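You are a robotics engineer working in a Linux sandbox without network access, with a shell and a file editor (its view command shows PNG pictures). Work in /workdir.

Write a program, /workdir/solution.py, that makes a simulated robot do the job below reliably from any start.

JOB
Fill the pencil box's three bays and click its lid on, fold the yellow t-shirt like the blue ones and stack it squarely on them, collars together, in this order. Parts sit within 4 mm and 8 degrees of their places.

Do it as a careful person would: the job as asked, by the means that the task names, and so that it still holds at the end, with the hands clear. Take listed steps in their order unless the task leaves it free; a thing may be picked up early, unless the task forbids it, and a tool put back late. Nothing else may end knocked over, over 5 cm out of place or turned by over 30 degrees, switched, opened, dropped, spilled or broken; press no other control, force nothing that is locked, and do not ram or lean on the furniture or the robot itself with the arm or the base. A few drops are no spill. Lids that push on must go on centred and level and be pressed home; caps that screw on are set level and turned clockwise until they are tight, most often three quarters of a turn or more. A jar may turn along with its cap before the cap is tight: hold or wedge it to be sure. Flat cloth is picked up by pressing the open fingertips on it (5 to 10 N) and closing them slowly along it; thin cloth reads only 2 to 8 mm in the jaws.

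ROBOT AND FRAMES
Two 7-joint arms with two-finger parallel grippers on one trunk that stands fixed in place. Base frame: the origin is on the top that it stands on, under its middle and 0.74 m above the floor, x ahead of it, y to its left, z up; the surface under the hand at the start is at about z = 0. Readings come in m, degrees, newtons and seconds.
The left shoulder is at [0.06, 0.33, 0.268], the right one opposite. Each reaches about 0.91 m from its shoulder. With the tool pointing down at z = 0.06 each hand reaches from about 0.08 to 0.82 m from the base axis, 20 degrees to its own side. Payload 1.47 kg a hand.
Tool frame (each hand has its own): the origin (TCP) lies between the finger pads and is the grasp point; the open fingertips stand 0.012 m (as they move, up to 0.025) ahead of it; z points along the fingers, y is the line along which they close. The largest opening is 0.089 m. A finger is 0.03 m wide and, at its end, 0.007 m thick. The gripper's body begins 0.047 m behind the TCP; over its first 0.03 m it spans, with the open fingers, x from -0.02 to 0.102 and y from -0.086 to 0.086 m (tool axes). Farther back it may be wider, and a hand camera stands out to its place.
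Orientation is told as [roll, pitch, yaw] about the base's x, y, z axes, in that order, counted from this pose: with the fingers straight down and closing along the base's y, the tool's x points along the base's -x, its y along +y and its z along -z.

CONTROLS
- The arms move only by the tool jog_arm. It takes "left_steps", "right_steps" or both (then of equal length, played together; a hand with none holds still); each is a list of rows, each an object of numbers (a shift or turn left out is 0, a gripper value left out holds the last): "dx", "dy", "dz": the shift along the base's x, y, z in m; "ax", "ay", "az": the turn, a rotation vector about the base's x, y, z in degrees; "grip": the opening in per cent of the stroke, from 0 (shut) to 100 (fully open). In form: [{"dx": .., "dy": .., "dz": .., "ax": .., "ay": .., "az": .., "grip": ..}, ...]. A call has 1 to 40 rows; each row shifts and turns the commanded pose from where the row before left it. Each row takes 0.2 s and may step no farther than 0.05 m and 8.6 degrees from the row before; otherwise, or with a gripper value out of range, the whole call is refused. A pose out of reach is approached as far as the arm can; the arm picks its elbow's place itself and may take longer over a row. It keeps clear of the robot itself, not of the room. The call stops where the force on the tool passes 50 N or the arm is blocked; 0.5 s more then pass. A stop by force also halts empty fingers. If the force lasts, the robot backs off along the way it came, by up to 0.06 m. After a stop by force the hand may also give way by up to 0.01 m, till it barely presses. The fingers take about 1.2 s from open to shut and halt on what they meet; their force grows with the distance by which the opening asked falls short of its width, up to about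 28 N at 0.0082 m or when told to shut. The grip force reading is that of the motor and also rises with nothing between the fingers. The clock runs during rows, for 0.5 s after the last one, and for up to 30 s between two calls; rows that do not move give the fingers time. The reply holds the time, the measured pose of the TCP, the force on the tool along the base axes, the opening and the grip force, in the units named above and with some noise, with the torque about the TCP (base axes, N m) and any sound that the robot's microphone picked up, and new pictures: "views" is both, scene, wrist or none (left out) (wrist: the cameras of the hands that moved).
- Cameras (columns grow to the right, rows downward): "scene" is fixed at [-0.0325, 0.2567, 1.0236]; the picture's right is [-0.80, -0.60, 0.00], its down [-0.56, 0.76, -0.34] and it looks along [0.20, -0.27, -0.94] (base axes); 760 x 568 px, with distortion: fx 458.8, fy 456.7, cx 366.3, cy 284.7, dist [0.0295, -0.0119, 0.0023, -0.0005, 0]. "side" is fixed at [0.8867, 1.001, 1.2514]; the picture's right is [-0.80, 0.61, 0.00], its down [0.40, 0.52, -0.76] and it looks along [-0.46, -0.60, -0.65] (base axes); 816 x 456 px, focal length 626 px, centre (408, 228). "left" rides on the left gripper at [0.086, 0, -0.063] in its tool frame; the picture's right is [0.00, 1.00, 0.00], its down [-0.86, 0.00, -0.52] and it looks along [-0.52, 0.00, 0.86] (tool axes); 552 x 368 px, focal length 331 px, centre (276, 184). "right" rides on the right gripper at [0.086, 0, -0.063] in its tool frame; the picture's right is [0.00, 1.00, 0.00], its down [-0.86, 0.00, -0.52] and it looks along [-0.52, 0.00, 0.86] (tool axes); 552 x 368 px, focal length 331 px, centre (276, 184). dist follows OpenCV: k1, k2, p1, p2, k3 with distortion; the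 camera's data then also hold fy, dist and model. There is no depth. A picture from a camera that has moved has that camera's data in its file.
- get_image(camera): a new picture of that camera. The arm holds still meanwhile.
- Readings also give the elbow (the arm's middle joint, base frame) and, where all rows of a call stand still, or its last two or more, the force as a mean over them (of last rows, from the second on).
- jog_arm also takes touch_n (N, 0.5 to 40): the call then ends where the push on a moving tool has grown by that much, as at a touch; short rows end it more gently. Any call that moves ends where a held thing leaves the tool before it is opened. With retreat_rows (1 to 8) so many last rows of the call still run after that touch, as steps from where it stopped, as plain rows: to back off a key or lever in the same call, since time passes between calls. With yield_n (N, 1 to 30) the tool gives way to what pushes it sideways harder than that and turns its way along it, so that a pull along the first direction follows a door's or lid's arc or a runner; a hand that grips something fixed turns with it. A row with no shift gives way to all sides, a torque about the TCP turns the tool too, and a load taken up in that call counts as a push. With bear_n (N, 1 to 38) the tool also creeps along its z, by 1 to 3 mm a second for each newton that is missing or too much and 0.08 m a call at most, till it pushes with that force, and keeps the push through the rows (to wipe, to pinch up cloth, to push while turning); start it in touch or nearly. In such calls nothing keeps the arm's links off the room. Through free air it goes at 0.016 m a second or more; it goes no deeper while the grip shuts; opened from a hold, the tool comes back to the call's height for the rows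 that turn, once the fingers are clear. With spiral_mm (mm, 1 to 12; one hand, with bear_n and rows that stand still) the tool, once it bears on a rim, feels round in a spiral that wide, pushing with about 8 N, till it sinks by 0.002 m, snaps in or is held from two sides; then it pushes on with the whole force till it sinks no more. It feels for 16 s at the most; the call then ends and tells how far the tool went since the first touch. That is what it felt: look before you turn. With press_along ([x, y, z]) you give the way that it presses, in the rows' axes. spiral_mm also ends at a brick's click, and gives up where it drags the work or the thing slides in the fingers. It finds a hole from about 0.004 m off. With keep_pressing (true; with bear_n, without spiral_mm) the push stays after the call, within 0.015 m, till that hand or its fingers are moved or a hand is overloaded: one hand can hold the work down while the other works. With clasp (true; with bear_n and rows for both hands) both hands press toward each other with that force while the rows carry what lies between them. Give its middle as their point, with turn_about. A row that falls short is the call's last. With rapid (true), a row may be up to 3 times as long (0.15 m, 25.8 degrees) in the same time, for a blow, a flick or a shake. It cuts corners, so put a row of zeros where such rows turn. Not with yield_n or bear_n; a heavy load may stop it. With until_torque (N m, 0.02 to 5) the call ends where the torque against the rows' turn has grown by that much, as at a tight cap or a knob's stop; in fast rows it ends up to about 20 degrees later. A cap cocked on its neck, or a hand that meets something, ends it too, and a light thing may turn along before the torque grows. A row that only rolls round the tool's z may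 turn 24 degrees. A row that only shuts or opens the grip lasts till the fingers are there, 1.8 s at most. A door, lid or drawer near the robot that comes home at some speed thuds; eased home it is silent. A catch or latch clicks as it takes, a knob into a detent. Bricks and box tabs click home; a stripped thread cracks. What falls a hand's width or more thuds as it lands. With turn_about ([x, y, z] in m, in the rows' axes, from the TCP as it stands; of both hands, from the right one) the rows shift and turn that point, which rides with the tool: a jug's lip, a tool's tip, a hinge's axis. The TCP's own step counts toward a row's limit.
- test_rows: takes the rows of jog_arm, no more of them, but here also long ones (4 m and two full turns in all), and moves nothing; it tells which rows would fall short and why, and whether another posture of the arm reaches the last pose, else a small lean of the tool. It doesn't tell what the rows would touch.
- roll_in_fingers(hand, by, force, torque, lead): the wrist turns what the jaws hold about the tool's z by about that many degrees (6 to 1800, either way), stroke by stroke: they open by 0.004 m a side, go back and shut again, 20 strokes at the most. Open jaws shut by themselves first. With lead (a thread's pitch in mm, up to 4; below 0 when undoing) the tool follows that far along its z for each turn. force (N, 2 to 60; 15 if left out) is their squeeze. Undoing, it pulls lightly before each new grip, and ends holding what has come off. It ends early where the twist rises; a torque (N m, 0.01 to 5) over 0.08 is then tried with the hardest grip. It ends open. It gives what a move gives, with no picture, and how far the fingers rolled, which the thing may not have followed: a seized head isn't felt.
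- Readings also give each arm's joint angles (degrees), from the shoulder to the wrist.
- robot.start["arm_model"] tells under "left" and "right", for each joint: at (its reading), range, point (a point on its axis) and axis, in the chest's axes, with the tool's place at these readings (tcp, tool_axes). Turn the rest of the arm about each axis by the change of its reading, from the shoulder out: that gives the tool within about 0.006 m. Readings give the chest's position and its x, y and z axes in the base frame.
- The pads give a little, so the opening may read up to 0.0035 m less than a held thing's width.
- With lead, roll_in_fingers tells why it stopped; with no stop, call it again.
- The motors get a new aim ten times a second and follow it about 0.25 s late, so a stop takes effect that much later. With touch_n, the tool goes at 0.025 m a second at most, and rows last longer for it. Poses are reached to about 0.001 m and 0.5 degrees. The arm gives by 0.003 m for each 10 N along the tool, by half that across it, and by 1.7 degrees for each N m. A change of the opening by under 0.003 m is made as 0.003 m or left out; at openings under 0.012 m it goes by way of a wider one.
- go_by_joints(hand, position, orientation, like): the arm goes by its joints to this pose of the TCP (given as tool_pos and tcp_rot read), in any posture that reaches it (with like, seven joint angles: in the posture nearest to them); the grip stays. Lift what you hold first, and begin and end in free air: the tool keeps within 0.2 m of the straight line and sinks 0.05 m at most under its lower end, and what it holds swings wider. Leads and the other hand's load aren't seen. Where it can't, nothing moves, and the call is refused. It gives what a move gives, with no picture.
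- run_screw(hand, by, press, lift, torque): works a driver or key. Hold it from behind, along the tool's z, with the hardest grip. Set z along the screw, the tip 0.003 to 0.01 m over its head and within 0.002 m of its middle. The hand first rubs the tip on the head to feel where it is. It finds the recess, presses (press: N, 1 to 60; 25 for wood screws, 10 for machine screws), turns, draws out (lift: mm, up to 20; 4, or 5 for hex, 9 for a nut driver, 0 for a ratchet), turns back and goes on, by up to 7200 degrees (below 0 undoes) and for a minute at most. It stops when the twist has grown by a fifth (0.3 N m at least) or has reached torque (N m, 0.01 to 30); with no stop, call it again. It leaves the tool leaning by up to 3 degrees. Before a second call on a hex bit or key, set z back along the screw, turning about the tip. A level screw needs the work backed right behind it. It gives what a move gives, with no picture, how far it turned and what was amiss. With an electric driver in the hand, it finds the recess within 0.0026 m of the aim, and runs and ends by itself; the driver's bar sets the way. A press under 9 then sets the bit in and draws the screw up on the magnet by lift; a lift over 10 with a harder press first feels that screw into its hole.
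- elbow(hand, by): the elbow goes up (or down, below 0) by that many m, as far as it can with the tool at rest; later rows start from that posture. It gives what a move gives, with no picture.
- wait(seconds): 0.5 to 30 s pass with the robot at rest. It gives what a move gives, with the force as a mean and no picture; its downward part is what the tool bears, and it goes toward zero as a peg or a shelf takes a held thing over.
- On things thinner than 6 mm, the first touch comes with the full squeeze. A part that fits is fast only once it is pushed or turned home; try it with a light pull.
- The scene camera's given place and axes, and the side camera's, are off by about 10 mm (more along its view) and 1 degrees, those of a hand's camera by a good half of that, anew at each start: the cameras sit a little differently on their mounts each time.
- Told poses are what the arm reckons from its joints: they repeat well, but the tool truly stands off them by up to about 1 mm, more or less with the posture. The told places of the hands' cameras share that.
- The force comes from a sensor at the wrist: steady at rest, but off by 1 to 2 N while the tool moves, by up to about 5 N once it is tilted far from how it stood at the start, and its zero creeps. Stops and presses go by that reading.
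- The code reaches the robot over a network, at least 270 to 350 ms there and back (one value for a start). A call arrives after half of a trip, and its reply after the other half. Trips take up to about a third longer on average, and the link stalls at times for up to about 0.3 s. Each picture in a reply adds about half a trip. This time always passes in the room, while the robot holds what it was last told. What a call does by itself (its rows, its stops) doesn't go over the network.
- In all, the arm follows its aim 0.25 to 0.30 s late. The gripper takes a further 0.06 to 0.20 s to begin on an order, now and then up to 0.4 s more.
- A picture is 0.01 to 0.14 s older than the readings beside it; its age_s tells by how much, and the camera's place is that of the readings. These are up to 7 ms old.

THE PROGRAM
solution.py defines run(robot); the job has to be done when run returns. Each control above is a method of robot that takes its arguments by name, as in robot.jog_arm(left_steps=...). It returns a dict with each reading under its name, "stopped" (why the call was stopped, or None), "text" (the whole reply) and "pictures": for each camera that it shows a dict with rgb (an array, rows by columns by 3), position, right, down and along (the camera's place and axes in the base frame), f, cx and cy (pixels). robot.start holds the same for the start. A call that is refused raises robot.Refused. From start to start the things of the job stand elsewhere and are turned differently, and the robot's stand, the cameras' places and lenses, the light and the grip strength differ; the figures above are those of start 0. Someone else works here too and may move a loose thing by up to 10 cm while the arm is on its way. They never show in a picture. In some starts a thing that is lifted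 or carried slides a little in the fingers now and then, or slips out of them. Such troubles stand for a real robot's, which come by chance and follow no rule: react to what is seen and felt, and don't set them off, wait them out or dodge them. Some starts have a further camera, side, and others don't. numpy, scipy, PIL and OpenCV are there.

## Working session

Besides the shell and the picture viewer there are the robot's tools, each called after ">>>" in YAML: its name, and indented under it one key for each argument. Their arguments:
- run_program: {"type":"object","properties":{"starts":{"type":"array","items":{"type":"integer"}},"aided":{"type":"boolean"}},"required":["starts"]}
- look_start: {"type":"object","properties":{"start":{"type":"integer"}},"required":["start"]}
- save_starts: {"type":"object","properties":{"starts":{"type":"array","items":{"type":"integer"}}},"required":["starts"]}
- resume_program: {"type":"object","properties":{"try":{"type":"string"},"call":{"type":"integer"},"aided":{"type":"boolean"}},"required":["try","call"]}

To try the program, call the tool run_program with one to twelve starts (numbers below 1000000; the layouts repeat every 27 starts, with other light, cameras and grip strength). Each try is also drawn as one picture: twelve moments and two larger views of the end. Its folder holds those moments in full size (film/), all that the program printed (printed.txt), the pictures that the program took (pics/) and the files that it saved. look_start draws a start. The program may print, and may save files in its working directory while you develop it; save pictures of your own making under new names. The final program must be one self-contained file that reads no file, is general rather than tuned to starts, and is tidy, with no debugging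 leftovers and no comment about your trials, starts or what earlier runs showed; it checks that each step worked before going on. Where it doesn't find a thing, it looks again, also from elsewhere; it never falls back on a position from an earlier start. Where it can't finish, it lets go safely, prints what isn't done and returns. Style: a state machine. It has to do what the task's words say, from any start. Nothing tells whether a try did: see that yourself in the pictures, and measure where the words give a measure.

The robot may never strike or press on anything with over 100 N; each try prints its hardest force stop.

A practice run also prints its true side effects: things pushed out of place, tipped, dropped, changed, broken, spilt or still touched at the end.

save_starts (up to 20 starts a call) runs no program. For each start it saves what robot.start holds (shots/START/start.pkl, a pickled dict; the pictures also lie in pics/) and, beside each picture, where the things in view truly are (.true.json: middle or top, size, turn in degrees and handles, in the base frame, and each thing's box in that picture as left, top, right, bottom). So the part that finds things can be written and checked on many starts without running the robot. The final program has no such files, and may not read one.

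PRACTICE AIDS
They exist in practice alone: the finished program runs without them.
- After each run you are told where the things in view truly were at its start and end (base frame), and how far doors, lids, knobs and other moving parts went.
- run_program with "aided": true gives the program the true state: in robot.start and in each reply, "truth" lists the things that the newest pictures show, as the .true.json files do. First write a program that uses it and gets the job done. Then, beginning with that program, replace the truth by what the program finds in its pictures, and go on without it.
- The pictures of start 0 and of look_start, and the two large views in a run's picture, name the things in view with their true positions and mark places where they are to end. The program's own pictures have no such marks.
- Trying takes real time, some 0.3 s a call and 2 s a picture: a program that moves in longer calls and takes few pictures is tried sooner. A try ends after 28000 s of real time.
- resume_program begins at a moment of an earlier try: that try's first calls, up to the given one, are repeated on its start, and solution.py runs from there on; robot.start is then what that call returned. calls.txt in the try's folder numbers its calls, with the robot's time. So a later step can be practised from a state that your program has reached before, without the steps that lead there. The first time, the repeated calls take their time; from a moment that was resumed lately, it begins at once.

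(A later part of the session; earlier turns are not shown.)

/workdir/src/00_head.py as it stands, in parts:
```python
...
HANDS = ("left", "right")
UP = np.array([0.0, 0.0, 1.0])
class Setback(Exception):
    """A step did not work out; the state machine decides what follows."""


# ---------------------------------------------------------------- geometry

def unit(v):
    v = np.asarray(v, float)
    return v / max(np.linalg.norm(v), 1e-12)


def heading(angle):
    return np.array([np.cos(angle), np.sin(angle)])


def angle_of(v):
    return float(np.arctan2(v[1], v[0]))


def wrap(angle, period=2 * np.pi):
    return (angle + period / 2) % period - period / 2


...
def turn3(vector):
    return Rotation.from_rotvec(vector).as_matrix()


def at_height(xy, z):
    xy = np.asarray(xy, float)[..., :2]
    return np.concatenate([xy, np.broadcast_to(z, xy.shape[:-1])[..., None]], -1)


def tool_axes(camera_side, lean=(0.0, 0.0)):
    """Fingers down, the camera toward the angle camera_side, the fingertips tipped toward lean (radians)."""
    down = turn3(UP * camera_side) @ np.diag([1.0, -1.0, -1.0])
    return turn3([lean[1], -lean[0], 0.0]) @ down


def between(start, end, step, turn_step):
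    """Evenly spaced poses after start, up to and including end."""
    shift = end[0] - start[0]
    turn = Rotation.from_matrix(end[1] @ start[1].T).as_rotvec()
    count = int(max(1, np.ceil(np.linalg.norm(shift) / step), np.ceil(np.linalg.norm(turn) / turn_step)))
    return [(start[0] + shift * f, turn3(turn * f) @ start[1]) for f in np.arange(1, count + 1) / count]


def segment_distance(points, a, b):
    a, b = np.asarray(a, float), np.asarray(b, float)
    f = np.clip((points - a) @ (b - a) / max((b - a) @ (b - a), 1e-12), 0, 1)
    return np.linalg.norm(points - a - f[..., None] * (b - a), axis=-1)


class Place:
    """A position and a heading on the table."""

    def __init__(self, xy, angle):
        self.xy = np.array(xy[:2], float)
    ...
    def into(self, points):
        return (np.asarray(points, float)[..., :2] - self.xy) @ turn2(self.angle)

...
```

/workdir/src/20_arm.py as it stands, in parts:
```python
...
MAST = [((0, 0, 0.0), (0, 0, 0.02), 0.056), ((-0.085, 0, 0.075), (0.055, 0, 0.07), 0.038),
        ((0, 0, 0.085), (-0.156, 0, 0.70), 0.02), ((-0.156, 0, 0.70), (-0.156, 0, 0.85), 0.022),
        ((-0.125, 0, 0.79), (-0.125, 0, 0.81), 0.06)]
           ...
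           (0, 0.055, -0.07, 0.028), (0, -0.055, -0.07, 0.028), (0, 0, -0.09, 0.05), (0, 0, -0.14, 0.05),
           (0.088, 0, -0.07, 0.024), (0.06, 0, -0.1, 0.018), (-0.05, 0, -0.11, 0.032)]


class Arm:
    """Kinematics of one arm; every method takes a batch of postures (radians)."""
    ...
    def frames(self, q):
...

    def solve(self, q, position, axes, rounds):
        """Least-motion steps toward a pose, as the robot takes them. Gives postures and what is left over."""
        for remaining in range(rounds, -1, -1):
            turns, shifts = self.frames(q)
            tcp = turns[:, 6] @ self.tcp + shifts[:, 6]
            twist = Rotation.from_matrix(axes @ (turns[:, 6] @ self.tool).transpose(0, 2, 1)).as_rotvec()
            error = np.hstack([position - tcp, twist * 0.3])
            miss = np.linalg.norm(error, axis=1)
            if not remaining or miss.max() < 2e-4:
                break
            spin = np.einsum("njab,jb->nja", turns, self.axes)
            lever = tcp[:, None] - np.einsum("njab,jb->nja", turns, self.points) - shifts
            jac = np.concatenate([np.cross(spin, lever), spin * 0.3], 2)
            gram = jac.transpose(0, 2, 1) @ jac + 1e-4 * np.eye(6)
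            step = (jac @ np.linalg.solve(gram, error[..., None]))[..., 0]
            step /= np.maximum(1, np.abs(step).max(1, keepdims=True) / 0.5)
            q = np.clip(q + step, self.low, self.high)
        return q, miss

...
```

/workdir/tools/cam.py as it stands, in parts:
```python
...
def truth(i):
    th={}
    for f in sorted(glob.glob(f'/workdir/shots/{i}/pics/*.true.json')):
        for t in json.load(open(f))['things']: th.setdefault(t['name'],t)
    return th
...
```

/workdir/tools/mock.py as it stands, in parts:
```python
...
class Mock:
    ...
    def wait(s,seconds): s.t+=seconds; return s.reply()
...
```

View /workdir/view/o.jpg

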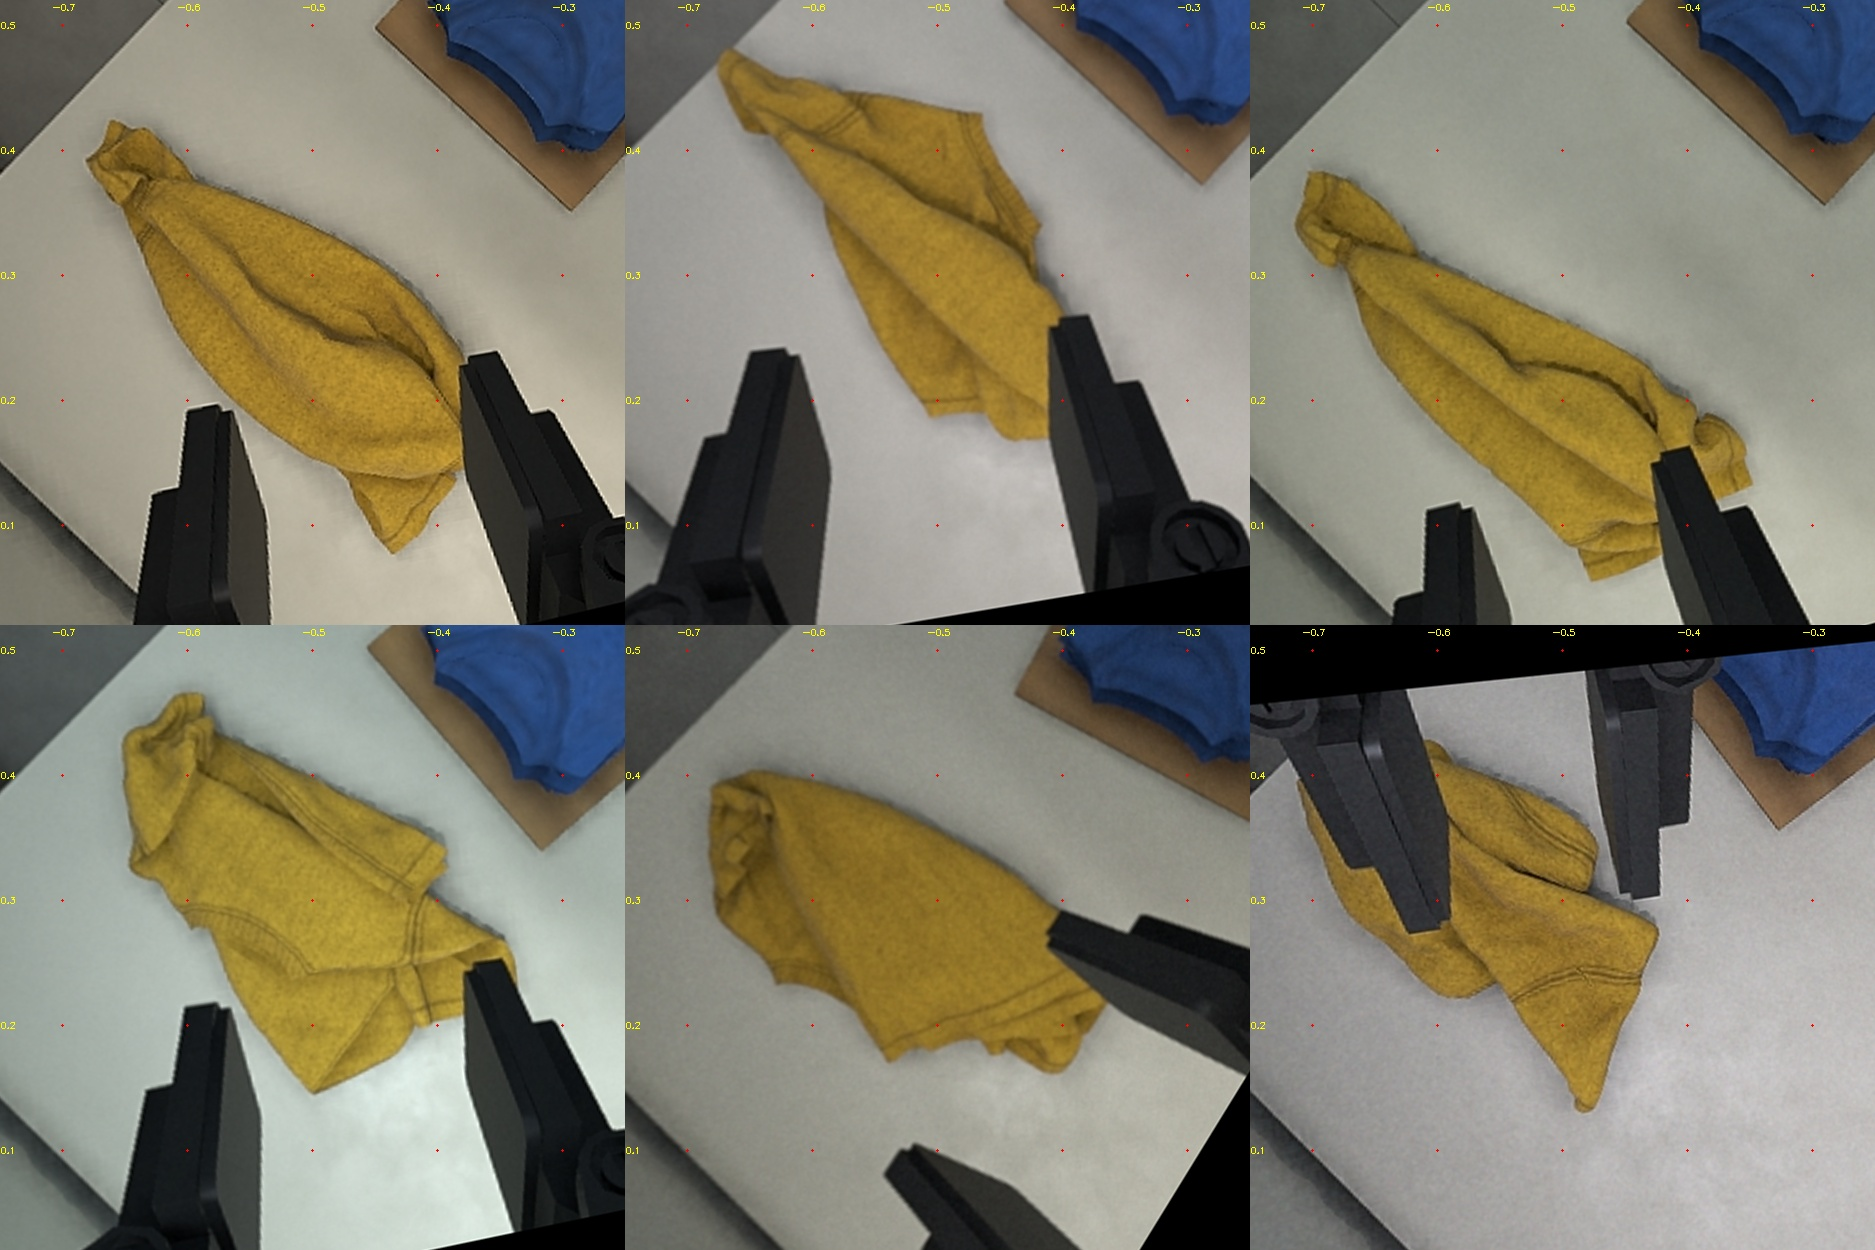

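View /workdir/view/a.jpg

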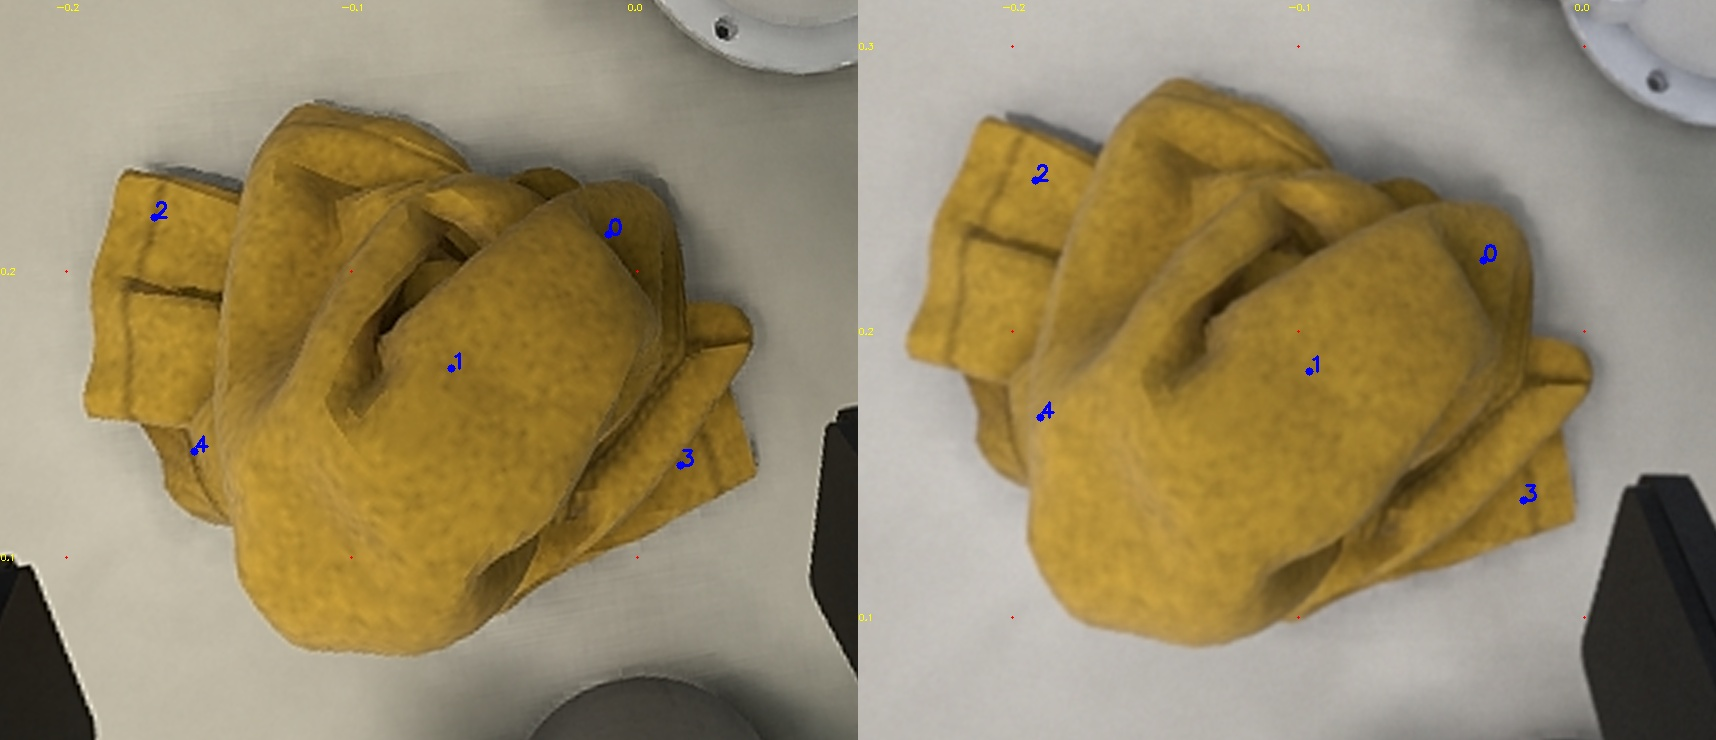

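```bash
cd /workdir; python3 - <<'E'
s=open('src/00_head.py').read()
a=s.index('def tool_axes');b=s.index('def segment_distance')
s=s[:a]+'''def tool_axes(camera_side, lean=(0.0, 0.0)):
    """Fingers down, the camera toward the angle camera_side, the fingertips tipped toward lean (radians)."""
    down = turn3(np.multiply.outer(camera_side, UP)) @ np.diag([1.0, -1.0, -1.0])
    return turn3(np.cross(at_height(lean, 0.0), UP)) @ down


def twist(start, end):
    """The rotation vector from one set of axes to another."""
    return Rotation.from_matrix(end @ np.swapaxes(start, -1, -2)).as_rotvec()


def steps_between(start, end, step, turn_step):
    shift = np.linalg.norm(end[0] - start[0], axis=-1).max()
    turn = np.linalg.norm(twist(start[1], end[1]), axis=-1).max()
    return int(max(1, np.ceil(shift / step), np.ceil(turn / turn_step)))


def between(start, end, count):
    """Evenly spaced poses after start, up to and including end."""
    turn = twist(start[1], end[1])
    return [(start[0] + (end[0] - start[0]) * f, turn3(turn * f) @ start[1]) for f in np.arange(1, count + 1) / count]


'''+s[b:]
open('src/00_head.py','w').write(s)

s=open('src/20_arm.py').read()
a=s.index('    def solve(');
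s=s[:a]+'''    def solve(self, q, pose, rounds):
        """Least-motion steps toward a pose, as the robot takes them. Gives the postures and how far they miss."""
        for remaining in range(rounds, -1, -1):
            turns, shifts = self.frames(q)
            tcp = turns[:, 6] @ self.tcp + shifts[:, 6]
            error = np.hstack([pose[0] - tcp, twist(turns[:, 6] @ self.tool, pose[1]) * 0.3])
            miss = np.linalg.norm(error, axis=1)
            if not remaining or miss.max() < 2e-4:
                break
            spin = np.einsum("njab,jb->nja", turns, self.axes)
            lever = tcp[:, None] - np.einsum("njab,jb->nja", turns, self.points) - shifts
            jac = np.concatenate([np.cross(spin, lever), spin * 0.3], 2)
            gram = jac.transpose(0, 2, 1) @ jac + 5e-5 * np.eye(6)
            step = (jac @ np.linalg.solve(gram, error[..., None]))[..., 0]
            step /= np.maximum(1, np.abs(step).max(1, keepdims=True) / 0.5)
            q = np.clip(q + step, self.low, self.high)
        return q, miss

    def spare(self, q):
        """Room to the nearest joint limit, or to a fully stretched elbow."""
        return np.minimum(np.minimum(q - self.low, self.high - q).min(-1), q[:, 3] - np.radians(30))

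    def postures(self, pose, near):
        """Postures that reach a batch of poses, from a spread of guesses, and which pose each one reaches."""
        position, axes = pose
        sense = self.axes[0, 2]
        wrist = position - axes[:, :, 2] * 0.25 - self.shoulder
        aim = sense * np.arctan2(wrist[:, 1], wrist[:, 0])
        side = np.arctan2(axes[:, 1, 0] + axes[:, 0, 1], axes[:, 0, 0] - axes[:, 1, 1])
        stretch = np.linalg.norm(wrist, axis=1)
        guesses = np.tile(near, (12, len(position), 1))
        for guess, swing in zip(guesses, np.radians([0, 20, -20, 50, -50, 90, -90, 130, -130, 165, -165])):
            guess[:] = [0, 0, swing, 0, 0, 1.2, 0]
            guess[:, 0], guess[:, 6] = wrap(aim - swing), wrap(aim - sense * side)
            guess[:, 1], guess[:, 3] = (3 * stretch - 1.4) * np.cos(swing), 3.1 - 2.6 * stretch
        which = np.tile(np.arange(len(position)), len(guesses))
        q = np.clip(guesses.reshape(-1, 7), self.low + 0.1, self.high - 0.1)
        q, miss = self.solve(q, (position[which], axes[which]), 12)
        return q[miss < 0.001], which[miss < 0.001]


class Plan:
    """Poses for one hand, the postures to begin them in, and the postures that the arm passes through."""

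    def __init__(self, hand, poses, postures, cost):
        self.hand, self.poses, self.postures, self.cost = hand, poses, postures, cost


class Rig:
    """Moves the two arms along ways that keep them off the room, the mast and each other."""
    GAP = 0.012
    LIMIT_GAP = 0.06

    def __init__(self, robot):
        self.robot = robot
        self.now = dict(robot.start)
        chest = np.array(robot.start["chest position"])
        self.arms = {h: Arm(robot.start["arm_model"][h], chest) for h in HANDS}
        self.walls = []
        self.heaps = {}
        self.random = np.random.default_rng(0)

    # readings

    def call(self, control, **arguments):
        try:
            reply = getattr(self.robot, control)(**arguments)
        except self.robot.Refused as refusal:
            raise Refusal("%s was refused: %s" % (control, refusal)) from None
        self.now.update(reply)
        return reply

    def joints(self, hand):
        return np.radians(self.now[hand + "_joint angles"])

    def pose(self, hand):
        turn = Rotation.from_euler("xyz", self.now[hand + "_tcp_rot"], degrees=True).as_matrix()
        return np.array(self.now[hand + "_tool_pos"]), turn @ np.diag([-1.0, 1.0, -1.0])

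    def width(self, hand):
        return self.now[hand + "_gripper_width"]

    def force(self, hand):
        return np.array(self.now[hand + "_wrist_force"])

    def picture(self, camera):
        return View(self.call("get_image", camera=camera)["pictures"][camera])

    # planning

    def clearance(self, hand, q, other, floor=None):
        """The smallest gap round each posture, with the other arm in the posture `other` (None: ignore it).

        With a floor, the gripper must also stay that far over the table, and off the heaps on it."""
        arm = self.arms[hand]
        moving = arm.links > 0
        balls, radii = arm.balls(q)[:, moving], arm.radii[moving]
        gap = balls[..., 2] - (floor or -0.015)
        if floor is None:
            gap[:, -2:] = 1.0
        for normal, offset in self.walls:
            gap = np.minimum(gap, balls[..., :2] @ normal - offset)
        for a, b, radius in MAST + (list(self.heaps.values()) if floor else []):
            gap = np.minimum(gap, segment_distance(balls, a, b) - radius)
        outer = arm.links[moving] > 3
        own = segment_distance(balls[:, outer], arm.shoulder * [1, 1, 0], arm.shoulder) - 0.085
        gap[:, outer] = np.minimum(gap[:, outer], own)
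        if other is not None:
            neighbour = self.arms[other_hand(hand)]
            theirs = neighbour.balls(other[None])[0]
            apart = (balls ** 2).sum(-1)[..., None] + (theirs ** 2).sum(-1) - 2 * balls @ theirs.T
            gap = np.minimum(gap, (np.sqrt(np.maximum(apart, 0)) - neighbour.radii).min(-1))
        return (gap - radii).min(1)

    def risk(self, hand, q, other):
        """A cost for postures near obstacles or joint limits; infinite where they are too near."""
        gap, spare = self.clearance(hand, q, other), self.arms[hand].spare(q)
        cost = 2000 * np.maximum(0.04 - gap, 0) ** 2 + 10 * np.maximum(0.25 - spare, 0) ** 2
        return np.where((gap < self.GAP) | (spare < self.LIMIT_GAP), np.inf, cost)

    def rehearse(self, hand, q, start, end, others):
        """Follow a batch of straight moves. Gives the last postures and the highest risk on the way."""
        arm = self.arms[hand]
        count = steps_between(start, end, 0.04, 0.3)
        q, worst = q.copy(), np.zeros(len(q))
        for k, pose in enumerate(between(start, end, count), 1):
            live = np.isfinite(worst)
            if not live.any():
                break
            after, miss = arm.solve(q[live], (pose[0][live], pose[1][live]), 3)
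            other = None if others[0] is None else others[0] + (others[1] - others[0]) * k / count
            risk = self.risk(hand, after, other)
            risk[(miss > 0.0015) | (np.abs(after - q[live]).max(1) > 0.7)] = np.inf
            worst[live], q[live] = np.maximum(worst[live], risk), after
        return q, worst

    def plan(self, hand, first, stages=(), others=None, width=10):
        """Beam search through choices of poses.

        first is (positions, axes, costs, tags); each stage maps a pose and its tag to further choices of that form.
        others holds the other arm's posture for each pose. Gives None if no chain of choices can be followed."""
        others = others or [None] * (len(stages) + 1)
        q, which = self.arms[hand].postures(first[:2], self.joints(hand))
        if not len(q):
            return None
        cost = (first[2][which] + self.risk(hand, q, others[0]) + 0.15 * np.abs(q[:, 4])
                + 0.04 * np.linalg.norm(q - self.joints(hand), axis=1))
        beam = [(cost[k], [(first[0][which[k]], first[1][which[k]])], [q[k]], first[3][which[k]])
                for k in varied_best(cost, q, 3 * width)]
        for index, stage in enumerate(stages):
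            if not beam:
                break
            choices = [stage(poses[-1], tag) for _, poses, _, tag in beam]
            parent = np.repeat(np.arange(len(beam)), [len(c[0]) for c in choices])
            positions, axes, cost, tags = (np.concatenate(column) for column in zip(*choices))
            start = tuple(np.array([entry[1][-1][k] for entry in beam])[parent] for k in (0, 1))
            q, risk = self.rehearse(hand, np.array([entry[2][-1] for entry in beam])[parent], start,
                                    (positions, axes), others[index:index + 2])
            cost = cost + risk + np.array([entry[0] for entry in beam])[parent]
            beam = [(cost[k], beam[parent[k]][1] + [(positions[k], axes[k])], beam[parent[k]][2] + [q[k]], tags[k])
                    for k in varied_best(cost, q, width if len(cost) > len(beam) else len(beam))]
        return Plan(hand, beam[0][1], beam[0][2], beam[0][0]) if beam else None

    def open_way(self, hand, a, b, floor, gap):
        q = np.linspace(a, b, int(np.abs(b - a).max() / 0.05) + 2)
        return self.clearance(hand, q, self.joints(other_hand(hand)), floor).min() > gap

    def joint_route(self, hand, goal, floor):
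        """Postures to pass through on the way to the goal: straight if possible, else by two random trees."""
        arm, start = self.arms[hand], self.joints(hand)
        ends = self.clearance(hand, np.array([start, goal]), self.joints(other_hand(hand)), floor)
        gap = min(0.03, ends.min()) - 0.004
        if self.open_way(hand, start, goal, floor, gap):
            return [goal]
        trees = [([start], [-1]), ([goal], [-1])]
        for attempt in range(3000):
            aim = start + (goal - start) * self.random.random(7) + self.random.normal(0, 0.3 + attempt / 2000, 7)
            aim = np.clip(aim, arm.low + 0.1, arm.high - 0.1)
            for side in (attempt % 2, 1 - attempt % 2):
                nodes, parents = trees[side]
                nearest = int(np.argmin(np.linalg.norm((np.array(nodes) - aim)[:, :6], axis=1)))
                if side == attempt % 2:
                    aim = nodes[nearest] + (aim - nodes[nearest]) / max(1, np.linalg.norm(aim - nodes[nearest]) / 0.8)
                if not self.open_way(hand, nodes[nearest], aim, floor, gap):
                    break
                nodes.append(aim)
                parents.append(nearest)
            else:
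                return self.shorten(hand, branch(*trees[0])[::-1] + branch(*trees[1])[1:], floor, gap)
        raise Setback("no free way for the %s arm" % hand)

    def shorten(self, hand, route, floor, gap):
        kept = [0]
        while kept[-1] < len(route) - 1:
            kept.append(next(k for k in range(len(route) - 1, kept[-1], -1)
                             if k == kept[-1] + 1 or self.open_way(hand, route[kept[-1]], route[k], floor, gap)))
        return [route[k] for k in kept[1:]]

    # moving

    def swing(self, hand, goal):
        """Go straight in joint space, in pieces short enough for the robot to accept."""
        arm, start = self.arms[hand], self.joints(hand)
        track, axes = arm.pose(np.linspace(start, goal, 12))
        if (segment_distance(track, track[0], track[-1]).max() < 0.17
                and track[:, 2].min() > min(track[0, 2], track[-1, 2]) - 0.04):
            angles = Rotation.from_matrix(axes[-1] @ np.diag([-1.0, 1.0, -1.0])).as_euler("xyz", degrees=True)
            try:
                return unhindered(self.call("go_by_joints", hand=hand, position=track[-1].tolist(),
                                            orientation=angles.tolist(), like=np.degrees(goal).tolist()))
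            except Refusal:
                if np.abs(goal - start).max() < 0.5:
                    return unhindered(self.follow(hand, [(track[k], axes[k]) for k in (5, 11)]))
        self.swing(hand, (start + goal) / 2)
        return self.swing(hand, goal)

    def travel(self, plan, floor=0.05):
        """Bring the hand through free air to the beginning of a plan."""
        for posture in self.joint_route(plan.hand, plan.postures[0], floor):
            self.swing(plan.hand, posture)

    def rows(self, ways, step=0.045, starts=None):
        """Rows that take one or both hands through their poses in step with each other."""
        rows = {hand: [] for hand in ways}
        last = dict(starts or {hand: self.pose(hand) for hand in ways})
        for ends in zip(*ways.values()):
            count = max(steps_between(last[hand], end, step, np.radians(8.4)) for hand, end in zip(ways, ends))
            for hand, end in zip(ways, ends):
                row = np.r_[end[0] - last[hand][0], np.degrees(twist(last[hand][1], end[1]))] / count
                rows[hand] += [dict(zip(("dx", "dy", "dz", "ax", "ay", "az"), row.tolist())) for _ in range(count)]
                last[hand] = end
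        return rows

    def jog(self, rows, **options):
        for first in range(0, len(next(iter(rows.values()))), 40):
            reply = self.call("jog_arm", **{h + "_steps": r[first:first + 40] for h, r in rows.items()}, **options)
            if reply["stopped"]:
                break
        return reply

    def follow(self, hand, poses, step=0.045, opening=None, **options):
        rows = self.rows({hand: poses}, step)
        if opening is not None:
            rows[hand][0].update(grip_row(opening))
        return self.jog(rows, **options)

    def grip(self, hand, opening):
        if abs(self.width(hand) - opening) > 0.003:
            self.jog({hand: [grip_row(opening)]})


def other_hand(hand):
    return HANDS[1 - HANDS.index(hand)]


def grip_row(opening):
    return {"grip": float(np.clip(opening / WIDE_OPEN * 100, 0, 100))}


def unhindered(reply):
    if reply["stopped"]:
        raise Setback(reply["stopped"])
    return reply


def varied_best(cost, q, count):
    """Indices of the cheapest postures, leaving out near copies of cheaper ones."""
    kept = []
    for k in np.argsort(cost):
        if len(kept) == count or not np.isfinite(cost[k]):
            break
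        if not kept or np.abs(q[kept] - q[k]).max(1).min() > 0.2 + 0.02 * len(kept):
            kept.append(k)
    return kept


def branch(nodes, parents):
    """The postures from the newest node of a tree back to its root."""
    route, index = [], len(nodes) - 1
    while index >= 0:
        route.append(nodes[index])
        index = parents[index]
    return route

'''
s=s.replace('''(-0.05, 0, -0.11, 0.032)]
''','''(-0.05, 0, -0.11, 0.032)]
WIDE_OPEN = 0.0888
''')
open('src/20_arm.py','w').write(s)
s=open('src/00_head.py').read()
s=s.replace('''what follows."""
''','''what follows."""


class Refusal(Setback):
    """The robot refused a call, and nothing moved."""
''')
open('src/00_head.py','w').write(s)
E
cat > src/25_stroke.py <<'E'

# ---------------------------------------------------------------- ways for a hand that works on cloth

TIP = 0.024  # how far nearly shut fingertips stand ahead of the TCP


def tip_pose(point, side, lean):
    """The pose that puts the lowest corner of the fingertips on a point."""
    axes = tool_axes(side, lean)
    corner = -0.013 * np.clip(axes[..., 2, 0] / 0.2, -1, 1)[..., None] * axes[..., 0]
    return point - axes[..., 2] * TIP - corner, axes


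def shifted(offset):
    return lambda pose, tag: ((pose[0] + offset)[None], pose[1][None], np.zeros(1), tag[None])


def carried(point, turn, wish, shoulder):
    """A stage that takes the fingertips to a point, turned since the pinch, leaning as wished or as reach demands."""
    outward = angle_of(point - shoulder)
    spread = [heading(outward + a) * np.radians(size) for size, angles in
              ((0, [0]), (20, [0, 1.3, -1.3, 2.5, -2.5]), (40, [0, 1.0, -1.0, np.pi]), (58, [0, 0.6, -0.6]), (75, [0]))
              for a in angles]

    def stage(pose, tag):
        leans = np.array(spread + [wish, tag[1:]])
        cost = ((leans - wish) ** 2).sum(1) * 0.6 + ((leans - tag[1:]) ** 2).sum(1) * 0.4
        sides = np.full(len(leans), tag[0])
        return (*tip_pose(point, sides + turn, leans), cost, np.column_stack([sides, leans]))
    return stage


class Stroke:
    """Pinch cloth at a point, with the pinched ridge along an angle, and carry it through waypoints.

    A waypoint is (point, turn since the pinch, wished lean); slack is how far the ridge may be turned from its angle."""

    def __init__(self, point, ridge, waypoints, slack=0.3, opening=0.035):
        self.point, self.ridge, self.waypoints, self.slack, self.opening = point, ridge, waypoints, slack, opening

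    def plan(self, rig, hand, others=None, hover=0.09):
        turn, flip, tilt = (g.ravel() for g in np.meshgrid(np.linspace(-1, 1, 5 if self.slack > 0.5 else 3), [0, np.pi],
                                                           np.radians([0, 20, -20, 35, -35, 48, -48])))
        sides = self.ridge + turn * self.slack + flip
        leans = (heading(sides) * tilt).T
        first = (*tip_pose(at_height(self.point, hover), sides, leans), 0.6 * turn ** 2 + 2.0 * tilt ** 2,
                 np.column_stack([sides, leans]))
        stages = [shifted(-UP * hover), shifted(UP * 0.012)]
        stages += [carried(np.array(point), turn, np.array(wish), rig.arms[hand].shoulder)
                   for point, turn, wish in self.waypoints]
        return rig.plan(hand, first, stages + [shifted(UP * 0.07)], others)


def plan_pair(rig, strokes, hover=0.09):
    """Plans for two strokes made together, with the hands either way round."""
    best = None
    for first_hand in HANDS[::-1]:
        for one, two in (strokes, strokes[::-1]):
            lead = one.plan(rig, first_hand, hover=hover)
            mate = lead and two.plan(rig, other_hand(first_hand), lead.postures, hover)
            if mate and (best is None or lead.cost + mate.cost < sum(p.cost for p in best)):
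                best = [lead, mate]
        if best:
            break
    return best

E
cat > exp/dev.py <<'E'

import time, pickle, os, sys, builtins
_T0=time.time()
_LOG=sys.stdout if 'START' in os.environ else open('log.txt','w',buffering=1)
def log(*a): builtins.print(*a,file=_LOG)
START=int(os.environ['START']) if 'START' in os.environ else int(os.getcwd().split('start')[-1].split('_')[0])
if 'View' not in globals():
    class View:
        def __init__(s,p): s.p=p
_call=Rig.call
_n=[0]
def _logged(self,control,**a):
    t=time.time(); _n[0]+=1
    try: r=_call(self,control,**a)
    except Setback as e:
        log('  #%d'%_n[0],e); raise
    hs=[h for h in HANDS if a.get('hand')==h or h+'_steps' in a]
    log('  #%d %s real %.1f (%.0f) t=%s'%(_n[0],control,time.time()-t,time.time()-_T0,r.get('time_s')),(r.get('stopped') or '')[:90],*[(h[0],r[h+'_tool_pos'],r[h+'_wrist_force'],r[h+'_gripper_width']) for h in hs if h+'_tool_pos' in r],*[(k,r[k]) for k in r if 'sound' in k or 'heard' in k or 'short' in k])
    if 'START' not in os.environ:
        with open('calls.pkl','ab') as f: pickle.dump((control,a,{k:v for k,v in r.items() if k!='pictures'}),f)
    return r
Rig.call=_logged
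def setup(robot):
    if 'arm_model' not in robot.start:
        log('no arm model'); robot.start['arm_model']=pickle.load(open('/workdir/shots/0/start.pkl','rb'))['arm_model']
    rig=Rig(robot)
    sys.path.insert(0,'/workdir/tools'); import cam
    th=cam.truth(START%27)
    lid=th['pencil box lid']; a=np.radians(lid['yaw'])
    table=Place(Place(lid['centre'],a).out((0,-0.05)),a)
    u,v=heading(a),heading(a+np.pi/2)
    rig.walls=[(u,u@table.out((-0.37,0))),(-v,-v@table.out((0,0.54)))]
    return rig,table,th
def shirt(rig):
    for t in rig.now.get('truth',[]):
        if t['name']=='yellow t-shirt':
            log('    shirt',{k:t[k] for k in t if k not in('name','corners','box')}); return t
E
cat > exp/cl.py <<'E'

def look(rig,hand,xy,height=0.56):
    out=unit(xy-rig.arms[hand].shoulder[:2]); P=[];A=[];C=[]
    for back in (0.03,0.12,0.22):
      for da in np.radians(np.arange(0,360,30)):
        cam=at_height(xy-out*back,height); along=unit(at_height(xy,0)-cam)
        up=at_height(heading(angle_of(out)+da),0); up=unit(up-along*(up@along))
        t=np.radians(37)
        z=along*np.cos(t)+up*np.sin(t); x=up*np.cos(t)-along*np.sin(t)
        z=along*np.cos(t)-up*np.sin(t)*-1
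        R=np.array([x,np.cross(z,x),z]).T
        t=np.radians(26)
        z=along*np.cos(t)+up*np.sin(t); x=up*np.cos(t)-along*np.sin(t)
        R=np.array([x,np.cross(z,x),z]).T
        P.append(cam-R@[0.086,0,-0.063]);A.append(R);C.append(back*3)
    plan=rig.plan(hand,(np.array(P),np.array(A),np.array(C),np.zeros(len(C))),others=[rig.joints(other_hand(hand))])
    if not plan: raise Setback('no look')
    rig.travel(plan); rig.grip(hand,WIDE_OPEN)
    rig.picture(hand); return shirt(rig)
def park(rig,hand,xy,z=0.3):
    sides=np.radians(np.arange(0,360,30))
    plan=rig.plan(hand,(np.tile(at_height(xy,z),(12,1)),tool_axes(sides,np.zeros((12,2))),np.zeros(12),sides),others=[rig.joints(other_hand(hand))])
    if not plan: raise Setback('no park')
    rig.travel(plan)
def perform(rig,plans,opening=0.035,mode='touch',closing=3,pics=(),step=0.048,depth=0.0,above=0.008):
    if not plans or not all(plans): raise Setback('no plan')
    log('plans',[(p.hand,round(p.cost,2),[int(np.degrees(np.arccos(-a[2,2]))) for _,a in p.poses]) for p in plans])
    for p in plans:
        rig.grip(p.hand,opening); rig.travel(p)
    both=lambda rows:{p.hand:[dict(r) for r in rows] for p in plans}
    def join(*parts): return {p.hand:sum((x[p.hand] for x in parts),[]) for p in plans}
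    shut=both([grip_row(o) for o in np.linspace(opening,0,closing+1)[1:]])
    if mode=='touch':
        rig.jog(rig.rows({p.hand:[(p.poses[1][0]+UP*above,p.poses[1][1])] for p in plans}))
        for p in plans: rig.jog({p.hand:[dict(dz=-0.005)]*4},touch_n=3)
        head=join(both([dict(dz=-0.0015)]),shut)
        starts={p.hand:(rig.pose(p.hand)[0]-UP*0.0015,p.poses[1][1]) for p in plans}
    else:
        starts={p.hand:(p.poses[1][0]+UP*depth,p.poses[1][1]) for p in plans}
        head=join(rig.rows({h:[(s[0]+UP*0.012,s[1]),(s[0]+UP*0.003,s[1]),s] for h,s in starts.items()}),both([{}]),shut)
    if mode=='split':
        rig.jog(head); head=both([])
    first=2
    for k in pics:
        rig.jog(join(head,rig.rows({p.hand:p.poses[first:k+4] for p in plans},step,starts)),views='both'); shirt(rig); first=k+4
        head=both([]); starts={p.hand:p.poses[k+3] for p in plans}
    rig.jog(join(head,rig.rows({p.hand:p.poses[first:-1] for p in plans},step,starts),both([{},grip_row(opening)]),
        rig.rows({p.hand:p.poses[-1:] for p in plans},0.04,{p.hand:p.poses[-2] for p in plans})))
def calib_touch(rig,T):
    for hand,uv in (('left',(0.1,0.25)),('right',(0.35,0.35))):
        for lean in (0,20,-20,35,-35,-48):
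            side=angle_of(T.out(uv)-rig.arms[hand].shoulder[:2])+np.pi/2
            pose=tip_pose(at_height(T.out(uv),0.06),side,heading(side)*np.radians(lean))
            plan=rig.plan(hand,(pose[0][None],pose[1][None],np.zeros(1),np.zeros((1,1))),[shifted(-UP*0.06)],[rig.joints(other_hand(hand))]*2)
            if not plan: continue
            rig.travel(plan,0.03)
            for o in ((0,0.02,0.035,0.05,0.065,0.089) if lean==0 else (0,0.035)):
                rig.follow(hand,[(pose[0]-UP*0.054,pose[1])]); rig.grip(hand,o)
                rig.jog({hand:[dict(dz=-0.003)]*10},touch_n=4)
                log('TOUCH',hand,lean,o,'tipz %.4f'%(rig.pose(hand)[0][2]-pose[0][2]+0.06),rig.force(hand))
            rig.follow(hand,[pose])
        if hand=='left': park(rig,hand,T.out((-0.05,-0.3)))
def calib_body(rig,T,hand):
    rng=np.random.default_rng(START); out=[]
    arm=rig.arms[hand]
    for it in range(40):
        p=np.r_[rng.uniform(-0.3,0.3),rng.uniform(-0.2,0.2),rng.uniform(0.17,0.45)]
        pose=tip_pose(p,rng.uniform(0,7),rng.normal(0,0.3,2))
        plan=rig.plan(hand,(pose[0][None],pose[1][None],np.zeros(1),np.zeros((1,1))),others=[rig.joints(other_hand(hand))])
        if not plan or plan.cost>0.8: continue
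        try: rig.travel(plan,0.13)
        except Setback as e: log('travel',e); continue
        for k in range(10):
            z=rng.uniform(0.03,0.5)
            aim=[np.r_[-0.25*max(z-0.085,0),0,z],np.r_[arm.shoulder[:2],z*0.7]][k%3==2]+rng.normal(0,0.04,3)
            d=unit(aim-rig.pose(hand)[0])*0.012
            r=rig.call('test_rows',**{hand+'_steps':[dict(dx=d[0],dy=d[1],dz=d[2])]*40})
            out.append((hand,rig.joints(hand),rig.joints(other_hand(hand)),d,r['text']))
        pickle.dump(out,open('body.pkl','wb'))
E
cat > exp/e3.py <<'E'
def run(robot):
    rig,T,th=setup(robot)
    if START==13: return calib_touch(rig,T)
    if START==17: return calib_body(rig,T,'right')
    if START==1: return calib_body(rig,T,'left')
    k=START//27
    s=th['yellow t-shirt']; c=np.array(s['centre'][:2])
    rig.heaps['shirt']=(at_height(c,0),at_height(c,0.03),0.085)
    P2,P3=(np.array(s['own_corners'][i][:2]) for i in (2,3))
    H=Place(c,angle_of(P3-P2))
    P2=H.out(H.into(P2)+(0,-0.03)); P3=H.out(H.into(P3)+(0.0,0.012))
    N=(0,0)
    half=[0.21,0.21,0.2,0.22,0.21,0.21,0.21,0.21,0.21][k]
    ridge=[0,0,0,0,1,1,1,0,1][k]*np.pi/2
    mode,closing,depth=[('touch',3,0),('touch',1,0),('split',3,0.002),('split',1,0.002),('touch',3,0),('split',3,0.001),('plain',1,0.002),('plain',2,0.003),('plain',2,0.0)][k]
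    S=Place(T.out((0.1,0.3)),T.angle+np.pi/2)
    def path(sg,turn):
        return [(at_height(S.out((-0.17,sg*0.14-0.08)),0.25),turn*0.5,N),(at_height(S.out((-0.2,sg*half)),0.38),turn,N),(at_height(S.out((-0.1,sg*half)),0.2),turn,N),(at_height(S.out((0.05,sg*half)),0.05),turn,N),(at_height(S.out((0.14,sg*half)),0.012),turn,N)]
    turn=wrap(T.angle+np.pi-H.angle); log('turn',turn,H.into(P2),H.into(P3))
    t=time.time()
    plans=plan_pair(rig,[Stroke(P2,H.angle+0.3+ridge,path(-1,turn-0.3)),Stroke(P3,H.angle+0.8+ridge,path(1,turn-0.8))],0.13)
    log('plan time',time.time()-t)
    perform(rig,plans,0.04,mode,closing,pics=(1,),depth=depth,above=0.01)
    park(rig,'right',T.out((0.42,0.4)),0.25)
    s=look(rig,'left',S.xy)
E
cat >> tools/mock.py <<'E'
E
sed -i 's/    def wait(s,seconds)/    def test_rows(s,**k): return s.reply()\n    def wait(s,seconds)/' tools/mock.py
cat > b.sh <<'E'
#!/bin/bash
cd /workdir; cat src/[0-8]*.py exp/dev.py "$@" > solution.py
E
chmod +x b.sh; ./b.sh exp/cl.py exp/e3.py;  time python3 tools/mock.py 26 134 13 17 1 | grep -v '^  ' | grep -v TOUCH
```

```text
===== 26
turn -0.39852244566642003 [-0.11017069 -0.02197387] [0.09391263 0.02002613]
plan time 1.5844566822052002
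plans [('left', np.float64(0.52), [20, 20, 20, 0, 0, 0, 0, 20, 20]), ('right', np.float64(1.96), [34, 34, 34, 0, 0, 0, 0, 20, 20])]Traceback (most recent call last):
  File "/workdir/tools/mock.py", line 40, in <module>
    try: G['run'](Mock(int(i)%27,G))
         ~~~~~~~~^^^^^^^^^^^^^^^^^^^
  File "/workdir/solution.py", line 646, in run
    perform(rig,plans,0.04,mode,closing,pics=(1,),depth=depth,above=0.01)
    ~~~~~~~^^^^^^^^^^^^^^^^^^^^^^^^^^^^^^^^^^^^^^^^^^^^^^^^^^^^^^^^^^^^^^
  File "/workdir/solution.py", line 573, in perform
    rig.grip(p.hand,opening); rig.travel(p)
    ~~~~~~~~^^^^^^^^^^^^^^^^
  File "/workdir/solution.py", line 406, in grip
    self.jog({hand: [grip_row(opening)]})
    ~~~~~~~~^^^^^^^^^^^^^^^^^^^^^^^^^^^^^
  File "/workdir/solution.py", line 393, in jog
    reply = self.call("jog_arm", **{h + "_steps": r[first:first + 40] for h, r in rows.items()}, **options)
  File "/workdir/solution.py", line 521, in _logged
    try: r=_call(self,control,**a)
           ~~~~~^^^^^^^^^^^^^^^^^^
  File "/workdir/solution.py", line 224, in call
    reply = getattr(self.robot, control)(**arguments)
  File "/workdir/tools/mock.py", line 26, in jog_arm
    q,m=a.solve(s.q[h][None],p,R,5);s.q[h]=q[0];s.t+=.2
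        ~~~~~~~^^^^^^^^^^^^^^^^^^^^
TypeError: Arm.solve() takes 4 positional arguments but 5 were given

real	0m2.578s
user	0m2.370s
sys	0m0.194s
```

```bash
cd /workdir; python3 - <<'E'
s=open('src/20_arm.py').read()
a=s.index('    def clearance(');b=s.index('        outer = arm.links[moving] > 3')
s=s[:a]+'''    def clearance(self, hand, q, other):
        """The smallest gap round each posture, with the other arm in the posture `other` (None: ignore it)."""
        arm = self.arms[hand]
        moving = arm.links > 0
        balls, radii = arm.balls(q)[:, moving], arm.radii[moving]
        gap = balls[..., 2] + 0.015
        gap[:, -2:] = 1.0
        for normal, offset in self.walls:
            gap = np.minimum(gap, balls[..., :2] @ normal - offset)
        for a, b, radius in MAST:
            gap = np.minimum(gap, segment_distance(balls, a, b) - radius)
'''+s[b:]
a=s.index('    def open_way(');b=s.index('        if self.open_way(hand, start, goal')
s=s[:a]+'''    def headroom(self, hand, q, floor):
        """How far the moving parts stay over the floor height and off the heaps on the table."""
        arm = self.arms[hand]
        balls, radii = arm.balls(q)[:, arm.links > 1], arm.radii[arm.links > 1]
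        gap = balls[..., 2] - floor
        for a, b, radius in self.heaps.values():
            gap = np.minimum(gap, segment_distance(balls, a, b) - radius)
        return (gap - radii).min(1)

    def gaps(self, hand, q, floor):
        other = self.joints(other_hand(hand))
        return np.array([self.clearance(hand, q, other).min(), self.headroom(hand, q, floor).min()])

    def open_way(self, hand, a, b, floor, gap):
        return (self.gaps(hand, np.linspace(a, b, int(np.abs(b - a).max() / 0.04) + 2), floor) > gap).all()

    def joint_route(self, hand, goal, floor):
        """Postures to pass through on the way to the goal: straight if possible, else by two random trees."""
        arm, start = self.arms[hand], self.joints(hand)
        if self.gaps(hand, goal[None], floor)[0] < self.GAP / 2:
            raise Setback("the other arm is in the way of the %s one" % hand)
        gap = np.minimum([0.03, 0.01], self.gaps(hand, np.array([start, goal]), floor)) - 0.004
'''+s[b:]
s=s.replace('''    def rows(self, ways''','''    def stand_clear(self, hand, postures, sight=None):
        """If need be, take an arm away from these postures of the other arm, and out of a cone of sight.

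        sight is (eye, target, radius at the target)."""
        arm = self.arms[hand]

        def room(q):
            gap = np.min([self.gap_between_arms(hand, q, posture) for posture in postures], 0)
            if sight is not None:
                eye, target, radius = sight
                balls = arm.balls(q)[:, arm.links > 1]
                spread = radius * np.clip((eye[2] - balls[..., 2]) / eye[2], 0, 1)
                gap = np.minimum(gap, (segment_distance(balls, eye, target) - spread).min(1))
            return gap

        if room(self.joints(hand)[None])[0] > 0.05:
            return
        bearing, distance, height = (g.ravel() for g in np.meshgrid(np.radians(np.arange(0, 360, 20)),
                                                                    [0.22, 0.33, 0.45], [0.2, 0.35]))
        now = self.pose(hand)
        sides = bearing + angle_of(now[1][:, 0]) - angle_of(now[0] - arm.shoulder)
        spots = at_height(arm.shoulder[:2] + (heading(bearing) * distance).T, height)
        q, _ = arm.postures((spots, tool_axes(sides, np.zeros((len(sides), 2)))), self.joints(hand))
        cost = (self.risk(hand, q, self.joints(other_hand(hand))) + 100 * np.maximum(0.08 - room(q), 0)
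                + 100 * np.maximum(-self.headroom(hand, q, 0.1), 0) + np.linalg.norm(q - self.joints(hand), axis=1))
        self.travel(Plan(hand, [], [q[np.argmin(cost)]], 0))

    def rows(self, ways''')
s=s.replace('''        if other is not None:
            neighbour = self.arms[other_hand(hand)]
            theirs = neighbour.balls(other[None])[0]
            apart = (balls ** 2).sum(-1)[..., None] + (theirs ** 2).sum(-1) - 2 * balls @ theirs.T
            gap = np.minimum(gap, (np.sqrt(np.maximum(apart, 0)) - neighbour.radii).min(-1))
        return (gap - radii).min(1)
''','''        gap = (gap - radii).min(1)
        return gap if other is None else np.minimum(gap, self.gap_between_arms(hand, q, other))

    def gap_between_arms(self, hand, q, other):
        arm, neighbour = self.arms[hand], self.arms[other_hand(hand)]
        ours, theirs = arm.balls(q), neighbour.balls(other[None])[0]
        apart = (ours ** 2).sum(-1)[..., None] + (theirs ** 2).sum(-1) - 2 * ours @ theirs.T
        return (np.sqrt(np.maximum(apart, 0)) - neighbour.radii - arm.radii[:, None]).min((1, 2))
''')
open('src/20_arm.py','w').write(s)
s=open('tools/mock.py').read()
s=s.replace("a.solve(s.q[h][None],p,R,5)","a.solve(s.q[h][None],(p,R),5)")
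open('tools/mock.py','w').write(s)
s=open('exp/cl.py').read()
s=s.replace("np.zeros(len(C))),others=[rig.joints(other_hand(hand))])\n    if not plan: raise Setback('no look')\n","np.zeros(len(C))))\n    if not plan: raise Setback('no look')\n    p,R=plan.poses[0]; rig.stand_clear(other_hand(hand),plan.postures,(p+R@[0.086,0,-0.063],at_height(xy,0),0.3))\n")
s=s.replace("    for p in plans:\n        rig.grip(p.hand,opening); rig.travel(p)","    rig.stand_clear(other_hand(plans[0].hand),plans[0].postures[:1] if len(plans)>1 else plans[0].postures)\n    for p in plans:\n        rig.grip(p.hand,opening); rig.travel(p)")
open('exp/cl.py','w').write(s)
E
sed -i "/park(rig,'right'/d" exp/e3.py; ./b.sh exp/cl.py exp/e3.py;  time python3 tools/mock.py 26 134 13 17 1 | grep -v '^  ' | grep -v TOUCH; python3 tools/mock.py 188 | cut -c1-150
```

```text
===== 26
turn -0.39852244566642003 [-0.11017069 -0.02197387] [0.09391263 0.02002613]
plan time 1.5671470165252686
plans [('left', np.float64(0.52), [20, 20, 20, 0, 0, 0, 0, 20, 20]), ('right', np.float64(1.96), [34, 34, 34, 0, 0, 0, 0, 20, 20])]
===== 134
turn -0.39852244566642003 [-0.11017069 -0.02197387] [0.09391263 0.02002613]
plan time 0.8659427165985107
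plans [('right', np.float64(0.67), [0, 0, 0, 0, 0, 0, 20, 39, 39]), ('left', np.float64(0.96), [20, 20, 20, 0, 0, 0, 20, 39, 39])]
===== 13
===== 17
===== 1
===== 188
turn -0.39852244566642003 [-0.11017069 -0.02197387] [0.09391263 0.02002613]
plan time 0.8490397930145264
plans [('right', np.float64(0.67), [0, 0, 0, 0, 0, 0, 20, 39, 39]), ('left', np.float64(0.96), [20, 20, 20, 0, 0, 0, 20, 39, 39])]
  #1 jog_arm real 0.0 (1) t=1.1  ('r', [0.3889, 0.047, 0.2782], [0, 0, 0], 0.04)
  #2 go_by_joints real 0.0 (1) t=5.7  ('r', [0.1868, 0.0067, 0.154], [0, 0, 0], 0.04)
  #3 jog_arm real 0.0 (1) t=6.8  ('l', [0.0688, 0.731, 0.3721], [0, 0, 0], 0.04)
  #4 go_by_joints real 0.0 (1) t=8.5  ('l', [0.3284, 0.4363, 0.294], [0, 0, 0], 0.04)
  #5 go_by_joints real 0.0 (1) t=10.2  ('l', [0.2212, 0.2099, 0.157], [0, 0, 0], 0.04)
  #6 jog_arm real 0.0 (1) t=19.5  ('l', [0.5691, 0.4205, 0.404], [0, 0, 0], 0.004) ('r', [0.2721, 0.1234, 0.404], [0, 0, 0], 0.004)
    shirt {'centre': [0.208, 0.117, 0.032], 'top_z': 0.111, 'own_corners': [[0.156, 0.177, 0.001], [0.207, 0.125, 0.001], [0.159, 0.018, 0.001], [0.23
  #7 jog_arm real 0.0 (1) t=27.2  ('l', [0.801, 0.1744, 0.1073], [0, 0, 0], 0.04) ('r', [0.5062, -0.1164, 0.1085], [0, 0, 0], 0.04)
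  #8 go_by_joints real 0.0 (1) t=29.0  ('r', [0.3129, -0.1178, 0.2], [0, 0, 0], 0.04)
  #9 go_by_joints real 0.0 (1) t=31.3  ('l', [0.4928, 0.1581, 0.4632], [0, 0, 0], 0.04)
  #10 jog_arm real 0.0 (1) t=32.4  ('l', [0.4928, 0.1581, 0.4632], [0, 0, 0], 0.0888)
  #11 get_image real 0.0 (1) t=33.0 
    shirt {'centre': [0.208, 0.117, 0.032], 'top_z': 0.111, 'own_corners': [[0.156, 0.177, 0.001], [0.207, 0.125, 0.001], [0.159, 0.018, 0.001], [0.23
real	0m10.404s
user	0m10.028s
sys	0m0.263s
```

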